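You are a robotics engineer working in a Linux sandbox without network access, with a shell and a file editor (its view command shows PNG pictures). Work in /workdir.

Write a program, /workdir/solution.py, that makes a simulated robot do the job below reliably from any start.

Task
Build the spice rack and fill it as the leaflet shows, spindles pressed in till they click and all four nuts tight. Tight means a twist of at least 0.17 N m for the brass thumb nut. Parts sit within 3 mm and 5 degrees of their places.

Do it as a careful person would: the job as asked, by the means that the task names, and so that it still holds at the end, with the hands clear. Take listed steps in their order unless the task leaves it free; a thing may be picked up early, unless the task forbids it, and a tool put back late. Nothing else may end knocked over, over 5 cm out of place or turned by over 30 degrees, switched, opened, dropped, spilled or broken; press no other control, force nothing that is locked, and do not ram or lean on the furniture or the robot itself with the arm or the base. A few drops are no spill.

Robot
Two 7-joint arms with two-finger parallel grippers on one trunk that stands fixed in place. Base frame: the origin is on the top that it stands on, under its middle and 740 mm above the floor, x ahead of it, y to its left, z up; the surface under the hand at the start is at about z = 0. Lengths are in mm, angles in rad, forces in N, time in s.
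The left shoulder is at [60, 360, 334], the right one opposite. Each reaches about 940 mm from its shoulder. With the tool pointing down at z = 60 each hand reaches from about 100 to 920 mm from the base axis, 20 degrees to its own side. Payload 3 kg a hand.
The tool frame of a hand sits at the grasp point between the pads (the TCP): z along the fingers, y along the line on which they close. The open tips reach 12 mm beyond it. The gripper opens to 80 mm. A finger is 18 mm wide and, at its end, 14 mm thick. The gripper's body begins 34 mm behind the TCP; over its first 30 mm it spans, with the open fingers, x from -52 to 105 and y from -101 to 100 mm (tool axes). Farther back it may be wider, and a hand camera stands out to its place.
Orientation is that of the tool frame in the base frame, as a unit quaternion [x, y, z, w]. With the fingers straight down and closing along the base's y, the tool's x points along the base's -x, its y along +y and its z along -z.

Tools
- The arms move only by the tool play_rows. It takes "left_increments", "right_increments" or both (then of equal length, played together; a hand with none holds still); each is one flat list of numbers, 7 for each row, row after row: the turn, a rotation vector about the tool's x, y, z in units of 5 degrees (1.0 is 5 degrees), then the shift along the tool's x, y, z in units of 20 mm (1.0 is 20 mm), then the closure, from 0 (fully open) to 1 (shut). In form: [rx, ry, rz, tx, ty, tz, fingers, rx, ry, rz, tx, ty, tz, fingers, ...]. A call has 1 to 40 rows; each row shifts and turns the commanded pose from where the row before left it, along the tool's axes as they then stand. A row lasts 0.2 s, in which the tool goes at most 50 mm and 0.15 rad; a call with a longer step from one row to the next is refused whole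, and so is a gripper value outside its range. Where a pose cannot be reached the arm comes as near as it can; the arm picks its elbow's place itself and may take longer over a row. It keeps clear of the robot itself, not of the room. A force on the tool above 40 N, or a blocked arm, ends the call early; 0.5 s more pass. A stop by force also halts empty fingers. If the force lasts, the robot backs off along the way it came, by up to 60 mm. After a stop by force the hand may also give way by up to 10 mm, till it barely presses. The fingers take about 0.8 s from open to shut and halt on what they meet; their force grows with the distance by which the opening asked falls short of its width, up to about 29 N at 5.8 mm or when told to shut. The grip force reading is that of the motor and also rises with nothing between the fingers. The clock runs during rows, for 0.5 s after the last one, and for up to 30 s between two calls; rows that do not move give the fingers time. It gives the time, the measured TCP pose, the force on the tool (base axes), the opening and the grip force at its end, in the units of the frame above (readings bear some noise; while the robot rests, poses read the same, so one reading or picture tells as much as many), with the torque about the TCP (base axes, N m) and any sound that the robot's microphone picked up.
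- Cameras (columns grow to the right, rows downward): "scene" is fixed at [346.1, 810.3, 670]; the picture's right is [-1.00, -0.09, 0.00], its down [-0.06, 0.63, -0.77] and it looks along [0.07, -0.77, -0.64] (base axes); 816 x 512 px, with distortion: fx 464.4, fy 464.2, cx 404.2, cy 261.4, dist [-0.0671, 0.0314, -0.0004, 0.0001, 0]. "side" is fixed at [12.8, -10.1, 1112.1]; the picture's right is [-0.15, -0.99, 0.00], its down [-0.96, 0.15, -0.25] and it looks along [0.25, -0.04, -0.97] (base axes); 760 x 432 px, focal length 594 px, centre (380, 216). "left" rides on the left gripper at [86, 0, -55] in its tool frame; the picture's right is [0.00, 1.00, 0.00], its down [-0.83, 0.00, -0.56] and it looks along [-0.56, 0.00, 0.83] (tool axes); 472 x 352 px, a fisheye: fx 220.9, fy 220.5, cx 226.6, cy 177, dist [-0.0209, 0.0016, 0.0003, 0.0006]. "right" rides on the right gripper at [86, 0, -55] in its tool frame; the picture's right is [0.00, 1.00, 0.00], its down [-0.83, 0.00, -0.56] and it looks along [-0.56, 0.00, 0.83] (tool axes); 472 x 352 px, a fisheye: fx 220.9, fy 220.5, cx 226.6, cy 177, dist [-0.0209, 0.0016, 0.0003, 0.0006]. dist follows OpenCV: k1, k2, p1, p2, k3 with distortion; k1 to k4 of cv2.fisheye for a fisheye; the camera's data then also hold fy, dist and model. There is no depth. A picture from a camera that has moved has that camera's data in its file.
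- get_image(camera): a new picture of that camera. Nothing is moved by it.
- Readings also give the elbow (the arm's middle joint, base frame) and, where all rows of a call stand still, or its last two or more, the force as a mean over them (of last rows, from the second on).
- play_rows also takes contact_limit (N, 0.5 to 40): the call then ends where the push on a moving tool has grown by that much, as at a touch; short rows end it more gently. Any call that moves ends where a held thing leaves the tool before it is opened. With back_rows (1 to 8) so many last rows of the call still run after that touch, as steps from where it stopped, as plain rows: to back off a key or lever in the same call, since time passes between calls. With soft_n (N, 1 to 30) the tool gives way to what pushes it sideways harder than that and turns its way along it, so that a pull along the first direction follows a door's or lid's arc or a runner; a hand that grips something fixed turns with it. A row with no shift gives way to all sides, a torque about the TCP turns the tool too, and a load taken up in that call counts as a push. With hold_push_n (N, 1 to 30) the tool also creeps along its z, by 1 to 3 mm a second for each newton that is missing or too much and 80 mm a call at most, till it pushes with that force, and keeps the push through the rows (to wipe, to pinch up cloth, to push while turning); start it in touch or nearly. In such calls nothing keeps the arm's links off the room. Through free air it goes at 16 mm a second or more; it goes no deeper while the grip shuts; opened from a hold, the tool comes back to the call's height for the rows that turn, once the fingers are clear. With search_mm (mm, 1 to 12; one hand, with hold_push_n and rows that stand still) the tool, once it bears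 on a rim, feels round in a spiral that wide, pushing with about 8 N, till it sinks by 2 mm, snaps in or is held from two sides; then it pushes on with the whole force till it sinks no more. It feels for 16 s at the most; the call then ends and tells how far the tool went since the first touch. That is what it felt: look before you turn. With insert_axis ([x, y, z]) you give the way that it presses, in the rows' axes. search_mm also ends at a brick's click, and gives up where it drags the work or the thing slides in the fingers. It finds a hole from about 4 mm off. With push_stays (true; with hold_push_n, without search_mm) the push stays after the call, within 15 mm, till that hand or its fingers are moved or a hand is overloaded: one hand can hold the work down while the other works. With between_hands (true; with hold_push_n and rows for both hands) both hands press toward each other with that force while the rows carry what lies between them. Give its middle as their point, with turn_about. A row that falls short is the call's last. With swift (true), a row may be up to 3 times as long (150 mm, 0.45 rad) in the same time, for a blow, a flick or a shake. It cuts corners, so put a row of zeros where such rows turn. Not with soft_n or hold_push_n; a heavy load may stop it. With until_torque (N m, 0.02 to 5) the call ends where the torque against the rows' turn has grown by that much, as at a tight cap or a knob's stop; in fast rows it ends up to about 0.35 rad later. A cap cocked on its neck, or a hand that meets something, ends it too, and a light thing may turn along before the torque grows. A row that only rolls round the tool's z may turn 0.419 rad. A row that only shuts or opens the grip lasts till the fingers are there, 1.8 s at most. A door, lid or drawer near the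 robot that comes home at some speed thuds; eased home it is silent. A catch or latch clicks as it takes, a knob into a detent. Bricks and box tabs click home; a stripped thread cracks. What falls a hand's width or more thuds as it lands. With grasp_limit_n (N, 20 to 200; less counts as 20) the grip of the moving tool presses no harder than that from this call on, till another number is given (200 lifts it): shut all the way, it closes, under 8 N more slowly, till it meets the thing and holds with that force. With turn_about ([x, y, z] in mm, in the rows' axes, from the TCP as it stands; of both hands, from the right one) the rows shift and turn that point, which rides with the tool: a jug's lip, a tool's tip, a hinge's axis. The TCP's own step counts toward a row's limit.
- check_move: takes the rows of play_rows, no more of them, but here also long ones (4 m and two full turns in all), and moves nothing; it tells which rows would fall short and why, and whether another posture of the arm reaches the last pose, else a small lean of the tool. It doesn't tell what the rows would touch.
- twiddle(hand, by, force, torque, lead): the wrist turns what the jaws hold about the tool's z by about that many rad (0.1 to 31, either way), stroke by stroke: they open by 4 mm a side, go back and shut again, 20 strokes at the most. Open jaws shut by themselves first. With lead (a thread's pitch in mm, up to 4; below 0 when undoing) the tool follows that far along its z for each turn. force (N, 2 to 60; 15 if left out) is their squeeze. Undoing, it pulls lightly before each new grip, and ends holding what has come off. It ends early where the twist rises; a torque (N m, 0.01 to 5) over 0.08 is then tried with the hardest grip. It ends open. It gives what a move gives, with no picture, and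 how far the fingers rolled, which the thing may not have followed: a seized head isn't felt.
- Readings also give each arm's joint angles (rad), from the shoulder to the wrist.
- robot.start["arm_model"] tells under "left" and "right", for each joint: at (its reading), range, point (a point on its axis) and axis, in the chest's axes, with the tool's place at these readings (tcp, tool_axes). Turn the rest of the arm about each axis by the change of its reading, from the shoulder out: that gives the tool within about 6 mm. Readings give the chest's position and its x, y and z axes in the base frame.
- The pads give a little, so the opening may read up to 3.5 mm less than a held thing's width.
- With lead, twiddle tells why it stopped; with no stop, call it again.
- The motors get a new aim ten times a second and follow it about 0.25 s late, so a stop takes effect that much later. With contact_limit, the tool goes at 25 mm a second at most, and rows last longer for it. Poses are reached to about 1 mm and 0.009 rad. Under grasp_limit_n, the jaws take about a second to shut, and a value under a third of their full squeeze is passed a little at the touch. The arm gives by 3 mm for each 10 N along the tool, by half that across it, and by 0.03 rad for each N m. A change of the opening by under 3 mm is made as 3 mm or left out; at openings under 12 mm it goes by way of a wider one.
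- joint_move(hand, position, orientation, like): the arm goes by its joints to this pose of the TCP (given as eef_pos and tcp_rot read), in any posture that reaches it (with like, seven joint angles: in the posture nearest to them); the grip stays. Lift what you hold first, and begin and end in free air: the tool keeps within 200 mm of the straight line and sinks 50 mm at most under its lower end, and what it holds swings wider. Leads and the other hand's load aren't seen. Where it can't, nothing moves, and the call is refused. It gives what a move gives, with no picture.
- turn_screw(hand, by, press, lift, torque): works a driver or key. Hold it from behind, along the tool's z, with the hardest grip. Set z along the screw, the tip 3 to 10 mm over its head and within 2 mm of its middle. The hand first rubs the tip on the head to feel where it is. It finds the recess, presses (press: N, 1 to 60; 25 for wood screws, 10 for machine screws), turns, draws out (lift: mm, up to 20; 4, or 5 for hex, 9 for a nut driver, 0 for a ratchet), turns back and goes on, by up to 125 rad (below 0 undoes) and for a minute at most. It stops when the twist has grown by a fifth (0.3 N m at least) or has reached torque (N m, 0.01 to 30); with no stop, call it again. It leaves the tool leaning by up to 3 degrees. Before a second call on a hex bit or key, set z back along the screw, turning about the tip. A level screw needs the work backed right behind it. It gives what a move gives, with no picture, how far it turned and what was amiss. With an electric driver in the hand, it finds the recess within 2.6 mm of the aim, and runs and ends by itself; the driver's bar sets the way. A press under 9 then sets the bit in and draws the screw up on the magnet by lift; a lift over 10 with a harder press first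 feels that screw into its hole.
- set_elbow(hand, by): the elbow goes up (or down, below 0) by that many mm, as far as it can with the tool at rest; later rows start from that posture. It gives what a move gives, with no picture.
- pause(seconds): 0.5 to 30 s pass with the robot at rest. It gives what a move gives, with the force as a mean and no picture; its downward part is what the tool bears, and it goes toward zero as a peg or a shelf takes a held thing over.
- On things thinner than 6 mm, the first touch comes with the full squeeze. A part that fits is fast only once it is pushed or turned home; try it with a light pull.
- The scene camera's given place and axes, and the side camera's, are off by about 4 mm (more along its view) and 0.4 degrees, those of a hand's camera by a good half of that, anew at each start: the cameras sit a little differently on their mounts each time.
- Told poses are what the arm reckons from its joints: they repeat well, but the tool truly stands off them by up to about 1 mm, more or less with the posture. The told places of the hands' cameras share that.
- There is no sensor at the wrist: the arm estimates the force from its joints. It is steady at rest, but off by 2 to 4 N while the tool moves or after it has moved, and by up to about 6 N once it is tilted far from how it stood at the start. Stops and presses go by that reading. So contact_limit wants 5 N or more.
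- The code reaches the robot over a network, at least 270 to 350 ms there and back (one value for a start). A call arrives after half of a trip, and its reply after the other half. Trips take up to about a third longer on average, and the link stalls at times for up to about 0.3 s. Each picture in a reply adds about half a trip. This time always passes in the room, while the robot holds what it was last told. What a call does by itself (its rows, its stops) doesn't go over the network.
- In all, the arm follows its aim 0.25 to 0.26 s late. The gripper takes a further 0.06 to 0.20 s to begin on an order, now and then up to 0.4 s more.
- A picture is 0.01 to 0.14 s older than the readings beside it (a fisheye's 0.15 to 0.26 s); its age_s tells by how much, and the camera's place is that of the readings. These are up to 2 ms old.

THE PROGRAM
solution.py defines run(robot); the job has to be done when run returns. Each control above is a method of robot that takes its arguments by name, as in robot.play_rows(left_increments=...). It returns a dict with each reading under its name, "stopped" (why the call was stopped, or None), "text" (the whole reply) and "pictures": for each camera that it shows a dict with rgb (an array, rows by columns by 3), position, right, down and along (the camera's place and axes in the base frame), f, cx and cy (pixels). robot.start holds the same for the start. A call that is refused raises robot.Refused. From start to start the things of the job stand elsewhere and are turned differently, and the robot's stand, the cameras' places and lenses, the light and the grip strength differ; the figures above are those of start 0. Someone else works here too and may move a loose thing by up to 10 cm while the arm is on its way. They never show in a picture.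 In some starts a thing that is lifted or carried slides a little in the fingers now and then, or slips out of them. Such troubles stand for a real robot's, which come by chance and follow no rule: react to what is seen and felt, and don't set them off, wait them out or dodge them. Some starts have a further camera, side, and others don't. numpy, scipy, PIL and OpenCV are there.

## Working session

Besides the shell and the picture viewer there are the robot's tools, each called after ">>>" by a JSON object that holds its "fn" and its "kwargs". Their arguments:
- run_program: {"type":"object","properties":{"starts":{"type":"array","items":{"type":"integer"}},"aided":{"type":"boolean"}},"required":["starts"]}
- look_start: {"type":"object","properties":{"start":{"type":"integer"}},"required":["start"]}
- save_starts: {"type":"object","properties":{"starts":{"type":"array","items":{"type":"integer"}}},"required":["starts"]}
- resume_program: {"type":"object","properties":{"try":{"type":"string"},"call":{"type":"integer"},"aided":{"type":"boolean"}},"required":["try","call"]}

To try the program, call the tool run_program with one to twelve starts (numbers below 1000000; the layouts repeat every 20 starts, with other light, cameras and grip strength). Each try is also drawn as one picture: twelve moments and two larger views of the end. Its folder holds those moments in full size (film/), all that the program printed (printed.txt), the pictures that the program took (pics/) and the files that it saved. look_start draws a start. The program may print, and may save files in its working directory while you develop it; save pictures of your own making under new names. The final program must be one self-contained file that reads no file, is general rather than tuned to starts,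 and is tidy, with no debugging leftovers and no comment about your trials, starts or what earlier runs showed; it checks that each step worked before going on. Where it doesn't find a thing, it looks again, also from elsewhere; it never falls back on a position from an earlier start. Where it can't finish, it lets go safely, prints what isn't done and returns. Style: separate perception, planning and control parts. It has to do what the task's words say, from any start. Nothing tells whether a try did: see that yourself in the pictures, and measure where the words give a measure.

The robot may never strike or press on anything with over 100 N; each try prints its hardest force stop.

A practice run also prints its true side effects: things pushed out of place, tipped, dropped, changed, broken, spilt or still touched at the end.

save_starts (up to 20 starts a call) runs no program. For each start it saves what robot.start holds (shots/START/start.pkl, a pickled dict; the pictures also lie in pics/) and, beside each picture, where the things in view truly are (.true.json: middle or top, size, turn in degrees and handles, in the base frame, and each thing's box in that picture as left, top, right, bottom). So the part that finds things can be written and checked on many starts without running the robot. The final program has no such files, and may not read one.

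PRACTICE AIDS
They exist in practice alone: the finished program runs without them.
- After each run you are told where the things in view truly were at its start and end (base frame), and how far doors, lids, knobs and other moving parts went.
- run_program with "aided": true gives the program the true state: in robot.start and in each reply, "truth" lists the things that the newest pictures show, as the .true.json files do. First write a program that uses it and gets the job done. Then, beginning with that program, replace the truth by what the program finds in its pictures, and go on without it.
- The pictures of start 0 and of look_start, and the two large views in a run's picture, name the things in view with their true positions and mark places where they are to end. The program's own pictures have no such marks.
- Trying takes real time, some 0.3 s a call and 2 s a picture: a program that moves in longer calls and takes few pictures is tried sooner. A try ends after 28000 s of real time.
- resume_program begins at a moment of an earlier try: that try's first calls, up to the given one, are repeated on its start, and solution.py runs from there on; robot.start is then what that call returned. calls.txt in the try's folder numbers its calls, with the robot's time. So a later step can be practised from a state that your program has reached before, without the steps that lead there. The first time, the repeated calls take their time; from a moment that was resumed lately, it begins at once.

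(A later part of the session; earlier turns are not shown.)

```bash
cd /workdir && ls && wc src/*.py dev/*.py
```

```text
__pycache__
bak
dev
pics
runs
shots
solution.py
src
start0
   138    600   4969 src/a_geometry.py
   115    598   4688 src/b_parts.py
   167    894   7913 src/c0_cameras.py
   147    924   7944 src/c1_fit.py
   380   2673  23031 src/c2_search.py
   160   1101   8869 src/d_kinematics.py
   181   1045   9769 src/e_planning.py
   531   3635  29810 src/f_grasps.py
   155    706   7044 src/g_control.py
   470   2129  20870 src/h_job.py
    10     33    785 dev/a1.py
    17     84    945 dev/a2.py
    14     48    776 dev/cal.py
    23     71   1097 dev/cal2.py
    19     59    824 dev/cal3.py
    34     89   1575 dev/cal4.py
     8     39    524 dev/calls.py
     1      5     75 dev/cfg.py
   173    630   9699 dev/common.py
    13     40    595 dev/d1.py
    14     53    791 dev/dbg.py
    65    533   4422 dev/devlog.py
    19    100   1252 dev/drops.py
   140    922   7843 dev/e1.py
    68    523   4488 dev/e2.py
     7     47    575 dev/ed.py
    12     49    722 dev/fallen.py
    47    183   2507 dev/feas.py
    22    101   1416 dev/gaps.py
    18    119   1700 dev/hard.py
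    10     26    471 dev/hk.py
    25    108   1731 dev/inhand.py
    53    279   2589 dev/inject.py
    13     67    679 dev/lay.py
    13     60    743 dev/lay2.py
    22     81   1115 dev/lf.py
    48    155   2430 dev/lib0.py
    15     59   1039 dev/lj.py
    25     87   1491 dev/lj2.py
     7     19    315 dev/ln.py
     8     30    325 dev/ln2.py
     8     21    473 dev/ls.py
    10     35    664 dev/ls2.py
    49    269   3397 dev/mc.py
    36    135   2205 dev/mock.py
    15     70    781 dev/moved.py
    20     76   1135 dev/plot.py
    16     81   1089 dev/q.py
    16     39    587 dev/q1.py
     9     33    479 dev/q2.py
    12     32    635 dev/q3.py
    21     76   1338 dev/q4.py
    15     82    914 dev/q5.py
    11     36    465 dev/q6.py
    12     33    592 dev/q7.py
    14     61    812 dev/q8.py
    15     50    836 dev/q9.py
    20    111   1236 dev/reg.py
    30    165   1865 dev/rf.py
    20     67    908 dev/rm.py
     6     24    238 dev/s1.py
    23    127   1434 dev/s2.py
    13     59    738 dev/s3.py
     6     38    378 dev/show.py
     7     58    588 dev/slides.py
    14     70    868 dev/slips.py
    18     69    722 dev/smoke.py
  2444  14305 124907 dev/sol.py
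    12     68    595 dev/stat.py
     7     29    310 dev/t1.py
     8     38    577 dev/t2.py
    17     84   1199 dev/t3.py
     8     22    317 dev/t49.py
     5     12    317 dev/t51.py
    21     69   1507 dev/t_guard.py
    32    251   1989 dev/t_guard2.py
    28    203   1667 dev/t_guard3.py
   156    573   9197 dev/t_mech.py
    14     66    818 dev/t_nut.py
    29     73   1441 dev/t_survey.py
    12     76    808 dev/tw.py
     9     39    632 dev/tw2.py
    16     97    979 dev/tw3.py
    14     87    884 dev/tw4.py
  6675  37013 353967 total
```

```bash
cd /workdir && cat src/f_grasps.py
```

```text
# ======================================================================================================
# Planning: grasps and transfers
# ======================================================================================================

DOWN = turn(y=np.pi)
CEILING = 108.0
TABLE_HALF_WIDTH = 420.0
TILTS = (0.0, 0.12, 0.24, 0.36, 0.48, 0.62, 0.76, 0.9, 1.1, 1.3, 1.5)


def raised(frame, height):
    return shift(z=height) @ frame


def tips_below(tilt):
    """How far the fingertips reach below the TCP of a hand that tilts about the line on which its jaws close."""
    return 12 * np.cos(tilt) + 9 * np.abs(np.sin(tilt))


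def height_span(solids):
    heights = [solid.frame[2, 3] + side * solid.extent[2] for solid in solids for side in (1, -1)]
    return min(heights), max(heights)


def spins(count):
    return [turn(z=2 * np.pi * i / count) for i in range(count)]


def flips(height):
    return spins(2) + [spin @ shift(z=height) @ turn(x=np.pi) for spin in spins(2)]


def lying_grasps(radius, height, lower_height):
    """Grasps that take a round part where it lies: most of them can stand it up, the others only move it."""
    choices = [(height, tilt, 2 + abs(tilt - 0.8)) for tilt in TILTS[5:]] + [(lower_height, tilt, 3.5) for tilt in (1.57, 1.95, 2.3)]
    grasps = []
    for z, tilt, cost in choices:
        offset = max(1.5 + tips_below(np.pi / 2 - tilt) - radius, 0)
        grasps += [(side * offset, z + offset / np.tan(tilt), side * tilt, cost) for side in (1, -1)]
    return grasps


class Hold:
    """How a kind of part is held: the TCP's height on it, the jaws' reading, and the freedom that is left.

    `turns` are the motions that leave the part as it is, and `offsets` maps places along the part to how
    unwelcome they are. The hand may tilt about the line on which its jaws close. `further` lists grasps
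    of last resort, each as offset, height, tilt and cost. Jaws that come down askew by one of the `skews`
    swing the part into line as they close. All of it refers to the part in the stance.
    """

    def __init__(self, height, width, turns, offsets, most_tilt, yaws=(0.0,), skews=(0.0,), spare=18.0, further=(),
                 stance=np.eye(4)):
        self.width, self.wide, self.loose, self.turns = width, width + spare, width + min(spare - 5, 22), np.array(turns)
        tilts = sorted({sign * tilt for tilt in TILTS for sign in (1, -1) if tilt <= most_tilt})
        choices = [(x, max(height, 1.5 + tips_below(t)), t, cost + 2.5 * abs(t)) for x, cost in offsets.items() for t in tilts]
        choices = list(itertools.product(choices + list(further), yaws, skews))
        self.costs = np.array([cost + abs(skew) for (*_, cost), _, skew in choices])
        self.approaches, self.grasps = (
            inverse(stance) @ [on_table(x, 0, yaw + share * skew, z) @ DOWN @ turn(y=t) for (x, z, t, _), yaw, skew in choices]
            for share in (1, 0))


ACROSS = (np.pi / 2, -np.pi / 2)
RAIL_HOLD = Hold(13.5, 19.3, spins(2), {0: 0, -25: 0.5, 25: 0.5, -50: 1.2, 50: 1.2, -85: 3.0, 85: 3.0, -110: 5.0, 110: 5.0}, 0.9)
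HOLDS = {
    'shelf': Hold(24.5, 12.5, spins(1), {0: 0}, 0.24, yaws=ACROSS, spare=27),
    'back board': Hold(50, 8.6, flips(60), {-28: 0, 0: 0.4, 28: 0.6, -55: 0.6, 55: 1.0, -85: 2.0, 85: 2.0}, 1.1),
    'spindle': Hold(54, 12.8, spins(24), {0: 0}, 0.9, further=lying_grasps(6.5, 48, 24)),
    'end board': Hold(44, 21.6, flips(50), {0: 0, -16: 0.5, 16: 0.5, -37: 3.0, 37: 3.0}, 1.3),
    'grooved rail': RAIL_HOLD,
    'bored rail': RAIL_HOLD,
    'nut': Hold(NUT_HEIGHT, 20.6, spins(24), {0: 0}, 0.9, further=lying_grasps(10.5, 8, 7) + [(-2.5, 0.5, 0.8 - np.pi, 3)]),
    **{jar: Hold(85, 43.5, spins(24), {0: 0}, 0.48, further=lying_grasps(22, 85, 25)) for jar in JARS},
}
FLAT_HOLDS = {
    'back board': Hold(13.5, 59.6, flips(60), {0: 0, -20: 0.5, 20: 0.5}, 0.9, stance=STANCES['back board'][FLAT]),
    'end board': Hold(16.5, 49.6, flips(50), {-28: 0, 28: 0, 0: 1.0}, 0.9, stance=STANCES['end board'][FLAT]),
}
SKEW_HOLD = Hold(44, 21.6, flips(50), {0: 3, -25: 3.5, 25: 3.5}, 0.76, skews=(0.4, -0.4, 0.75, -0.75), spare=42)
LYING_HOLDS = {
    'spindle': [Hold(6.5, 67.5, spins(2), {0: 3}, 0.62, yaws=ACROSS, spare=12, stance=STANCES['spindle'][ON_END]),
                Hold(6.5, 12.8, spins(2), {0: 3, -20: 3.5, 20: 3.5}, 0.62, yaws=(0, np.pi), skews=(0.35, -0.35, 0.7, -0.7),
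                     spare=32, stance=STANCES['spindle'][ON_END])],
    'back board': [Hold(13.5, 59.6, flips(60), {-50: 3, 50: 3, -75: 4, 75: 4, -100: 5, 100: 5}, 0.76, stance=STANCES['back board'][FLAT])],
    'end board': [Hold(16.5, 49.6, flips(50), {0: 3, -35: 3.5, 35: 3.5}, 0.76, skews=(0, 0.4, -0.4), spare=30,
                       stance=STANCES['end board'][FLAT])],
    'nut': [Hold(10.5, 16.6, spins(2), {0: 3}, 0.76, yaws=ACROSS, stance=STANCES['nut'][ON_END])],
    **{jar: [Hold(30, 43.5, spins(2), {0: 3, -30: 3.5, 30: 3.5}, 0.76, yaws=(0, np.pi), skews=(0, 0.3, -0.3, 0.6, -0.6),
                  spare=36, stance=STANCES[jar][ON_END])] for jar in JARS},
}
UNSTEADY = ('back board', 'spindle')


def hold_for(thing):
    return FLAT_HOLDS[thing.kind] if thing.kind in BOARDS and thing.stance == FLAT else HOLDS[thing.kind]


def rough_holds(thing):
    """Holds that only serve to get a thing out of a tight place."""
    if thing.stance == UPRIGHT:
        return [SKEW_HOLD] if thing.kind == 'end board' else []
    return LYING_HOLDS.get(thing.kind, [])


class Seat:
    """Where a kind of part belongs on the shelf.

    `entry` tells how far above that it meets what it goes into, and `resting` how far above that it
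    comes to rest before it is pressed or turned home.
    """

    def __init__(self, kind, place, entry, resting=0.0):
        self.kind, self.place, self.entry, self.resting = kind, place, entry, resting


def seats_of(jar_order):
    """The leaflet's steps, in their order."""
    return [Seat('back board', shift(0, STUD_Y, 12), 6),
            *(Seat('spindle', shift(x, -STUD_Y, 8), 10, 1.5) for x in SPINDLE_X),
            *(Seat('end board', on_table(x, 0, np.pi / 2, SHELF_TOP), 71) for x in (STUD_X, -STUD_X)),
            Seat('grooved rail', shift(0, STUD_Y, 68), 21), Seat('bored rail', shift(0, -STUD_Y, 68), 21),
            *(Seat('nut', shift(x * STUD_X, y * STUD_Y, 78), 11, 6) for x, y in ((1, 1), (-1, -1), (1, -1), (-1, 1))),
            *(Seat(f'{colour} jar', shift(x, 0, 10), 8) for colour, x in zip(jar_order, POCKET_X))]


class Stop:
    """One end of a transfer: the part's pose, and the arm's postures above it and at it."""

    def __init__(self, cost, frame=None, postures=None):
        self.cost, self.frame, self.postures = cost, frame, postures


def stops_at(space, frames, grasps, opening, lifts, near=None):
    """For each grasp, the easiest way down to a part that may stand in any of the poses; the first lift is preferred."""
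    hand = hand_spheres(opening)
    tools = frames @ grasps[:, None]
    tilts = np.arccos(np.clip(-tools[..., 2, 2], -1, 1))
    costs = 6 * shortfall(tools[..., 2, 3] - tips_below(tilts), -1, 1.4) + 2 * ramp(tilts, 0.9, 1.5)
    costs[(np.abs(tools[..., 2, 1]) > 0.1) | (tilts > 1.55)] = np.inf
    sound = np.isfinite(costs)
    if sound.any():
        costs[sound] += 2 * shortfall(space.hand_gaps(tools[sound], hand), 1.4, 8)
    postures, strains = np.zeros(costs.shape + (2, 7)), np.full(costs.shape, np.inf)
    for lift, extra in zip(lifts, (0.0, 1.0)):
        wanted = np.isfinite(costs) & (strains.min(1, keepdims=True) > 2 * extra)
        if wanted.any():
            found, strain = space.reach(np.stack([raised(tools[wanted], lift), tools[wanted]], 1), hand)
            better = strain + extra < strains[wanted]
            postures[wanted] = np.where(better[:, None, None], found, postures[wanted])
            strains[wanted] = np.minimum(strain + extra, strains[wanted])
    costs += strains
    order = costs if near is None else costs + 0.25 * posture_distance(postures[:, :, 0], near)
    return [Stop(costs[i, j], frames[j], postures[i, j]) for i, j in enumerate(order.argmin(1))]


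class Transfer:
    """One arm takes a thing by one of a hold's grasps to a goal: its seat, or for the time being a spot on the table."""

    def __init__(self, arm, thing, hold, index, start, end, goal, seat):
        self.arm, self.thing, self.hold, self.start, self.end, self.goal, self.seat = arm, thing, hold, start, end, goal, seat
        self.approach, self.grasp, self.cost = hold.approaches[index], hold.grasps[index], hold.costs[index] + start.cost + end.cost


def bother_of_moving(thing):
    return 0.8 + thing.shape[0].half[0] / 70


def can_twirl(grasp):
    return tilt_of(DOWN @ grasp) < 0.11


def cheapest(options):
    options = [option for option in options if option is not None and np.isfinite(option.cost)]
    return min(options, key=lambda option: option.cost, default=None)


class Planner:
    """Chooses arms, grasps and places to put things by, from what is believed about the table."""

    def __init__(self, arms, bench):
        self.arms, self.bench = arms, bench

    def space(self, arm, *without, alone=False):
        return Space(arm.chain, arm.other.chain, self.bench.solids(*without), None if alone else arm.other.body())

    def stops(self, arm, thing, hold, frame, grasps, opening, seat=None, without=(), near=None):
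        """The ways down to a thing, if it stood at the frame."""
        space = self.space(arm, thing, *without, alone=True)
        solids = [solid.moved(frame) for solid in thing.shape]
        space.things += solids[thing.kind == 'shelf':]
        bottom, top = height_span(solids)
        least_lift = max(seat.entry + 14 if seat else 0, (top - bottom) / 2 + 25 if top > 93 and not seat else 0, 36)
        full_lift = CEILING - bottom
        found = stops_at(space, frame @ hold.turns, grasps, opening, (max(full_lift, least_lift), least_lift), near)
        if seat and seat.kind == 'nut':
            for stop, grasp in zip(found, grasps):
                stop.cost += self._twirling(space, stop, grasp) if np.isfinite(stop.cost) else 0
        return found

    @staticmethod
    def _twirling(space, stop, grasp):
        """The strain of turning the hand all round over a stud; a hand that leans has to come again for that."""
        if not can_twirl(grasp):
            return 4.0 if tilt_of(DOWN @ grasp) > 0.55 else np.inf
        postures = np.tile(stop.postures[1], (16, 1))
        postures[:, 6] = np.linspace(space.chain.low[6], space.chain.high[6], 16)
        of_hand, _, spare = space.gaps(postures, hand_spheres(36))
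        return float(shortfall(of_hand.min(), 1.0, 1.5) + 1.5 * shortfall(spare.min(), 6, 35))

    def transfer(self, things, goal, seat=None, without=(), hold=None):
        """The easiest way for one arm to bring one of the things straight to the goal."""
        hold, best = hold or hold_for(things[0]), None
        on_stud = seat and seat.kind == 'nut' and things[0].seat is seat
        for low, high in ((-1, 0.0),) if on_stud else ((-1, 0.65), (0.65, 1.7), (1.7, np.inf)):
            chosen = np.flatnonzero((hold.costs > low) & (hold.costs <= high))
            for arm in self.arms:
                if not len(chosen) or best and best.cost < low + 0.6:
                    continue
                ends = self.stops(arm, things[0], hold, goal, hold.grasps[chosen], hold.loose, seat, without)
                usable = [(i, end) for i, end in zip(chosen, ends) if hold.costs[i] + end.cost < (best.cost if best else np.inf)]
                for thing in things if usable else ():
                    approaches = hold.approaches[[i for i, _ in usable]]
                    starts = self.stops(arm, thing, hold, thing.frame, approaches, hold.wide, thing.seat, without)
                    best = cheapest([best] + [Transfer(arm, thing, hold, i, start, end, goal, seat)
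                                              for (i, end), start in zip(usable, starts)])
        return best

    def _table_poses(self, thing, bearing):
        """Footings for a thing on the table before the robot, the spheres that it fills there, and how unhandy each is.

        A toppled part is best laid with its top towards a shoulder, and with room there for a leaning hand.
        """
        top = bearing[:3, 2] * (1, 1, 0)
        spheres = thing.bulk.moved(bearing).spheres(25)
        if not is_upright(bearing):
            yaws = np.arange(-4, 4) * np.pi / 4
            spheres = np.vstack([spheres, [(*(85 * top + side * np.cross(top, (0, 0, 70)))[:2], 85, 18) for side in (-1, 0, 1)]])
        else:
            yaws = [0.0] if thing.shape[0].is_round else yaw_of(thing.frame) + np.arange(-6, 6) * np.pi / 12
        frames = np.array([on_table(x, y, yaw) for yaw in yaws for x in range(160, 560, 20) for y in range(-400, 401, 20)])
        centres = spheres[:, :3] @ frames[:, :3, :3].transpose(0, 2, 1) + frames[:, None, :3, 3]
        ways = np.array([arm.chain.shoulder[:2] - frames[:, :2, 3] for arm in self.arms])
        reach = np.linalg.norm(ways, axis=-1)
        costs = ((np.maximum(330 - reach, 0) + np.maximum(reach - 640, 0)).sum(0) / 100
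                 + np.linalg.norm(frames[:, :2, 3] - (330, 0), axis=1) / 700
                 - 0.8 * ((unit(ways) * (frames[:, :2, :3] @ top)).sum(-1) * ramp(reach, 300, 450)).max(0))
        kept = (np.abs(centres[..., 1]) + spheres[:, 3]).max(1) < TABLE_HALF_WIDTH
        return frames[kept], (centres[kept], spheres[:, 3]), costs[kept]

    @staticmethod
    def _best_apart(frames, costs, count):
        best = []
        while len(best) < count and np.isfinite(costs.min()):
            best.append(frames[costs.argmin()])
            alike = frames[:, :2, 0] @ best[-1][:2, 0] > 0.8
            costs[alike & (np.linalg.norm(frames[:, :2, 3] - best[-1][:2, 3], axis=1) < 70)] = np.inf
        return best

    def free_spots(self, thing, bearing, count, shun=()):
        """Poses for a thing with a bearing on the open table, the roomiest and handiest first."""
        frames, spheres, costs = self._table_poses(thing, bearing)
        costs += 2 * shortfall(gap_to_solids(*spheres, self.bench.solids(thing) + self.bench.fixed + list(shun)), 22, 110)
        return [frame @ bearing for frame in self._best_apart(frames, costs, count)]

    def spots_for_load(self, arm, stance=None):
        """Where an arm can set down what it holds, the easiest first.

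        Unless a stance is asked for, a spindle is best laid down and all else stood up.
        """
        thing = arm.load
        spots = [] if arm.taken_from is None else [(4.0, arm.taken_from)]
        for index, bearing in enumerate(STANCES[thing.kind]):
            unwelcome = 3.0 * ((index == UPRIGHT) == (thing.kind == 'spindle') if stance is None else index != stance)
            spots += [(unwelcome + 0.15 * rank, spot) for rank, spot in enumerate(self.free_spots(thing, bearing, 12))]
        costs = [cost + self.stops(arm, thing, arm.hold, spot, inverse(thing.place)[None], arm.hold.loose)[0].cost
                 for cost, spot in spots]
        return [spots[i][1] for i in np.argsort(costs) if np.isfinite(costs[i])]

    def has_room(self, thing, frame):
        spheres = thing.bulk.moved(frame).spheres(25)
        return gap_to_solids(spheres[None, :, :3], spheres[:, 3], self.bench.solids(thing))[0] > 5

    def sites(self, count):
        """Poses for the shelf that leave a hand room to turn over each stud, even if parts have to make way."""
        bench = self.bench
        frames, spheres, costs = self._table_poses(bench.shelf, np.eye(4))
        studs = np.array([(x, y, 130) for x in (-STUD_X, STUD_X) for y in (-STUD_Y, STUD_Y)])
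        studs = studs @ frames[:, :3, :3].transpose(0, 2, 1) + frames[:, None, :3, 3]
        costs += (2 * shortfall(gap_to_solids(studs, 145.0, bench.fixed + bench.leaflet.solids()), 0, 70)
                  + shortfall(gap_to_solids(*spheres, bench.solids(bench.shelf, *bench.loose())), 25, 90))
        for thing in bench.loose():
            costs += bother_of_moving(thing) * (1 - 0.9 * ramp(gap_to_solids(*spheres, thing.solids()), 22, 23))
        return self._best_apart(frames, costs, count)

    def in_the_way(self, site):
        """The loose parts that stand on a site for the shelf."""
        spheres = self.bench.shelf.shape[0].moved(site).spheres(25)
        return [thing for thing in self.bench.loose() if gap_to_solids(spheres[None, :, :3], spheres[:, 3], thing.solids()) < 17]

    def aside(self, thing, shun=(), bearing=None, holds=None):
        """A transfer of a loose thing to a free spot, with the bearing that it has unless another is given."""
        spots, options = self.free_spots(thing, thing.bearing if bearing is None else bearing, 6, shun), []
        for hold in [hold_for(thing), *rough_holds(thing)] if holds is None else holds:
            for spot in spots:
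                options.append(self.transfer([thing], spot, hold=hold))
                if options[-1] and options[-1].end.cost < 1.5:
                    break
            if any(option and option.cost < 5 for option in options):
                break
        return cheapest(options)

    def eased(self, transfer, things):
        """The transfer, unless it is hard to begin and a rough hold gets one of the things into the open more easily."""
        if transfer and transfer.start.cost < 3:
            return transfer
        return cheapest([transfer] + [self.aside(thing, holds=rough_holds(thing)) for thing in things])

    def relay(self, things, goal, seat, bound):
        """A first leg to a free spot from where the thing can be brought to the goal, if both cost less than the bound."""
        best, (count, easy) = None, (6, 1.5) if things[0].stance == UPRIGHT else (25, 2.5)
        for spot in self.free_spots(things[0], things[0].bearing, count):
            second = self.transfer([Thing(things[0].kind, spot)], goal, seat, things)
            first = second and second.cost < bound - 1.5 and self.transfer(things, spot)
            if first and first.cost + second.cost + 1.5 < bound:
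                best, bound = first, first.cost + second.cost + 1.5
                if max(second.start.cost, first.end.cost) < easy:
                    break
        return best

    def clearing(self, things, goals, seat=None, shun=()):
        """A transfer that takes a loose thing out of the way, so that one of the things gets to one of the goals."""
        places = [thing.frame for thing in things] + goals[:1]
        distances = {other: min(other.solids()[0].distance(place[:3, 3]) for place in places) for other in self.bench.loose()}
        for other in sorted(distances, key=distances.get):
            if other not in things and distances[other] < 240:
                if any(self.transfer(things, goal, None if index else seat, [other]) for index, goal in enumerate(goals)):
                    radius = max(distances[other] + 50, 130)
                    best = self.aside(other, [*shun, *(cylinder(radius, (0, 50), None, *place[:2, 3]) for place in places)])
                    if best:
                        return best
        return None

    def righting(self, thing, seat):
        """A transfer that gets a toppled part a step nearer to its seat.

        A flat board is first stood on its end. A nut that is upside down is let go on its rim, and falls on its side.
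        """
        bearing = np.eye(4)
        if thing.kind in BOARDS and thing.stance == FLAT:
            bearing = STANCES[thing.kind][ON_END]
        elif thing.stance == UPSIDE_DOWN:
            bearing = NUT_ON_ITS_RIM
        if is_upright(bearing) and thing.kind in ('nut', *UNSTEADY):
            goals = [self.bench.shelf.frame @ seat.place]
            direct = self.transfer([thing], goals[0], seat)
        else:
            goals, seat = self.free_spots(thing, bearing, 2), None
            direct = self.aside(thing, bearing=bearing, holds=[hold_for(thing)])
        if not goals or direct and direct.start.cost < 3:
            return direct
        return (self.eased(self.relay([thing], goals[0], seat, direct.cost if direct else np.inf) or direct, [thing])
                or self.clearing([thing], goals[:1] + self.free_spots(thing, thing.bearing, 2), seat))

    def next_transfer(self, seat):
        """What to do next so that the seat gets its part."""
        things = [thing for thing in self.bench.of(seat.kind) if not thing.fitted and not thing.missing]
        things = [thing for thing in things if thing.support is self.bench.shelf] or things
        for thing in [thing for thing in things if thing.stance != UPRIGHT]:
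            things.remove(thing)
            transfer = self.righting(thing, seat)
            if transfer:
                return transfer
        if not things:
            return None
        goal = self.bench.shelf.frame @ seat.place
        direct = self.transfer(things, goal, seat)
        if direct and (direct.cost < 3 or direct.thing.seat is seat) or seat.kind in UNSTEADY:
            return direct or self.clearing(things, [goal], seat)
        return (self.eased(self.relay(things, goal, seat, direct.cost if direct else np.inf) or direct, things)
                or self.clearing(things, [goal] + self.free_spots(things[0], np.eye(4), 2), seat))

    def hardship(self, frame, seats, bound):
        """How hard the rack would be to build on a shelf at the frame; infinite once that passes the bound."""
        shelf, total = self.bench.shelf, 0.0
        place, shelf.place = shelf.place, frame
        for seat in seats[11:7:-1] + seats[5::-1]:
            thing, hold = self.bench.of(seat.kind)[0], HOLDS[seat.kind]
            if thing.support is None:
                easy = hold.costs < 0.7
                cost = min(stop.cost + extra for arm in self.arms for extra, stop in zip(hold.costs[easy], self.stops(
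                    arm, thing, hold, frame @ seat.place, hold.grasps[easy], hold.loose, seat, self.bench.loose())))
            else:
                transfer = self.transfer(self.bench.of(seat.kind), frame @ seat.place, seat, self.bench.loose())
                cost = transfer.cost if transfer else np.inf
            total += max(cost - 1.5, 0)
            if total >= bound:
                break
        shelf.place = place
        return total if total < bound else np.inf

    def better_site(self, seats):
        """Where the shelf has to go for the hands to get at it, or None if it may stay."""
        shelf, best = self.bench.shelf, None
        bound = self.hardship(shelf.frame, seats, np.inf) - 4
        note(f'hardship {bound + 4:.1f}', 2)
        for site in self.sites(8) if bound > 0 else ():
            bother = sum(map(bother_of_moving, self.in_the_way(site)))
            if bother < bound and self.transfer([shelf], site, without=self.bench.loose()):
                hardship = bother + self.hardship(site, seats, bound - bother)
                note(f'  site {np.round(site[:2, 3])} {np.degrees(yaw_of(site)):.0f} {bother:.1f} {hardship:.1f}', 3)
                if hardship < bound:
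                    best, bound = site, hardship - 1
        return best

    def towards_site(self, site):
        """What to do next so that the shelf gets to the site."""
        shelf = self.bench.shelf
        shun = [shelf.shape[0].grown(15).moved(site)]
        for thing in self.in_the_way(site):
            return self.aside(thing, shun) or self.clearing([thing], self.free_spots(thing, thing.bearing, 2, shun), shun=shun)
        return self.transfer([shelf], site) or self.clearing([shelf], [site], shun=shun)

    def hemmed_in(self, seats):
        """A transfer that takes a part away from where the growing rack would shut it in."""
        bench = self.bench
        loose = bench.loose()
        for thing in loose:
            if bench.shelf.solids()[0].distance(thing.frame[:3, 3]) < 140:
                hold = hold_for(thing)
                rack = [Thing(seat.kind, seat.place, bench.shelf) for seat in seats[:[s.kind for s in seats].index(thing.kind)]]
                bench.things += rack
                later = min(stop.cost + extra for arm in self.arms for extra, stop in zip(
                    hold.costs, self.stops(arm, thing, hold, thing.frame, hold.grasps, hold.wide, None, loose)))
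                del bench.things[-len(rack):]
                if later > 3.5:
                    best = self.aside(thing)
                    if best and best.cost < later - 1:
                        return best
        return None


# ======================================================================================================
# Planning: travel and places to look from
# ======================================================================================================

UNSEEN = [box((-100, 800), 2000, (0, 130)), box((440, 800), 2000, (0, 270))]
LOOKOUTS = [(170, 50), (400, 90), (400, 330), (350, 560), (130, 650)]
FURTHER_LOOKOUTS = [(280, -40), (470, 200), (280, 220), (300, 430), (480, 470), (240, 660), (0, 620)]
LOOKOUT_HEIGHT = 420.0


class Navigator:
    """Finds routes for the arms, and postures from which to look."""

    def __init__(self, bench):
        self.bench, self.random = bench, np.random.default_rng(0)

    def space(self, arm):
        unseen = UNSEEN if self.bench.leaflet.missing else []
        return Space(arm.chain, arm.other.chain, self.bench.solids() + unseen, arm.other.body())

    def route(self, arm, goal):
        """Keeps above the height of all parts and well clear of everything, as far as there is a way to."""
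        high, hand = self.space(arm), arm.hand()
        lowest = (arm.chain.spheres([arm.posture, goal], hand)[1][..., 2] - hand[:, 3]).min()
        if lowest > CEILING - 18:
            high.things.append(box((-200, 800), 2000, (0, CEILING - 25)))
        for space, margins in ((high, (25, 30, 15)), (self.space(arm), (20, 25, 8)), (self.space(arm), (12, 16, 2))):
            route = space.route(arm.posture, goal, hand, margins, self.random)
            if route:
                return route
        return None

    def ways_aside(self, arm, postures, hand):
        """Postures for the other arm that leave room for these, the best first; none if there is room."""
        def room(spheres):
            return min(gap_to_spheres(*spheres_of, spheres[None, :, :3], spheres[:, 3]).min(), 130)

        other = arm.other
        spheres_of = np.concatenate(arm.chain.spheres(postures, hand), 1), np.append(arm.chain.body[:, 3], hand[:, 3])
        rests = resting_postures(other.chain)
        rooms = np.array([room(other.chain.filled(rest, other.hand())) for rest in rests])
        if other.tool[2, 3] > 380 and room(other.body()) > rooms.max() - 8:
            return []
        return rests[np.argsort(4 * np.arange(len(rests)) - rooms)]

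    def lookouts(self):
        """Two rounds of spots to look from; the second differs each time."""
        return LOOKOUTS, FURTHER_LOOKOUTS + self.random.uniform(-35, 35, np.shape(FURTHER_LOOKOUTS))

    def lookout(self, arm, x, y):
        """A posture that has the camera look straight down from high above a spot, or None."""
        heading = np.arctan2(y - arm.chain.shoulder[1], x - arm.chain.shoulder[0])
        turns = np.array([0, 0.8, -0.8])
        tools = [[on_table(x, y, heading + np.pi / 2 + angle, LOOKOUT_HEIGHT) @ turn(x=np.pi) @ inverse(arm.lens.seat)]
                 for angle in turns]
        postures, strains = self.space(arm).reach(tools, arm.hand())
        best = (strains + np.abs(turns)).argmin()
        return postures[best, 0] if np.isfinite(strains[best]) else None

    def _ease(self, space, postures, hand):
        return space.strain(postures, hand) + 2 * shortfall(space.gaps(postures, hand)[0], 10, 20)

    def round_of(self, arm, frame):
        """Four postures above a thing that differ only by the wrist's turn."""
        space, hand, chain = self.space(arm), arm.hand(), arm.chain
        space.other = None
        heading = np.arctan2(*(frame[:2, 3] - chain.shoulder[:2])[::-1])
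        choices = np.array(list(itertools.product((0, 70, -70), (0, 70, -70), (0, 0.3, -0.3, 0.55))))
        tools = [[on_table(*frame[:2, 3], heading, 160 + 60 * abs(tilt)) @ shift(x, y) @ DOWN @ turn(y=tilt)] for x, y, tilt in choices]
        postures, strains = space.reach(tools, hand)
        rounds = np.repeat(postures, 4, 1)
        rounds[..., 6] = (chain.low[6] + chain.high[6]) / 2 + np.array([-2.2, -0.75, 0.75, 2.2])
        costs = strains + self._ease(space, rounds.reshape(-1, 7), hand).reshape(-1, 4).max(1) + np.abs(choices) @ (0.01, 0.01, 2)
        return rounds[costs.argmin()] if np.isfinite(costs.min()) else []

    def side_view(self, arm, posture, target):
        """A posture near the given one from which the camera sees a point from another side, or None."""
        space, chain = self.space(arm), arm.chain
        choices = np.array(list(itertools.product((1.57, -1.57, 1.05, -1.05, 2.1, -2.1), (0, 60))))
        tools = np.array([raised(chain.forward(posture)[0], height) @ turn(z=angle) for angle, height in choices])
        seeds = posture + np.outer(choices[:, 0], np.eye(7)[6]) * chain.roll_sense
        postures, reached = chain.solve(tools, np.clip(seeds, chain.low, chain.high))
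        eyes = (tools @ arm.lens.seat)[:, :3, 3]
        hidden = [nearest_hit(eye, unit(target - eye)[None], space.things)[0] < np.linalg.norm(target - eye) - 30 for eye in eyes]
        costs = (self._ease(space, postures, arm.hand()) + np.abs(np.abs(choices[:, 0]) - 1.57) + choices[:, 1] / 200
                 + 0.15 * posture_distance(postures, arm.posture) + 1.5 * np.array(hidden) + np.where(reached, 0, np.inf))
        return postures[costs.argmin()] if np.isfinite(costs.min()) else None
```

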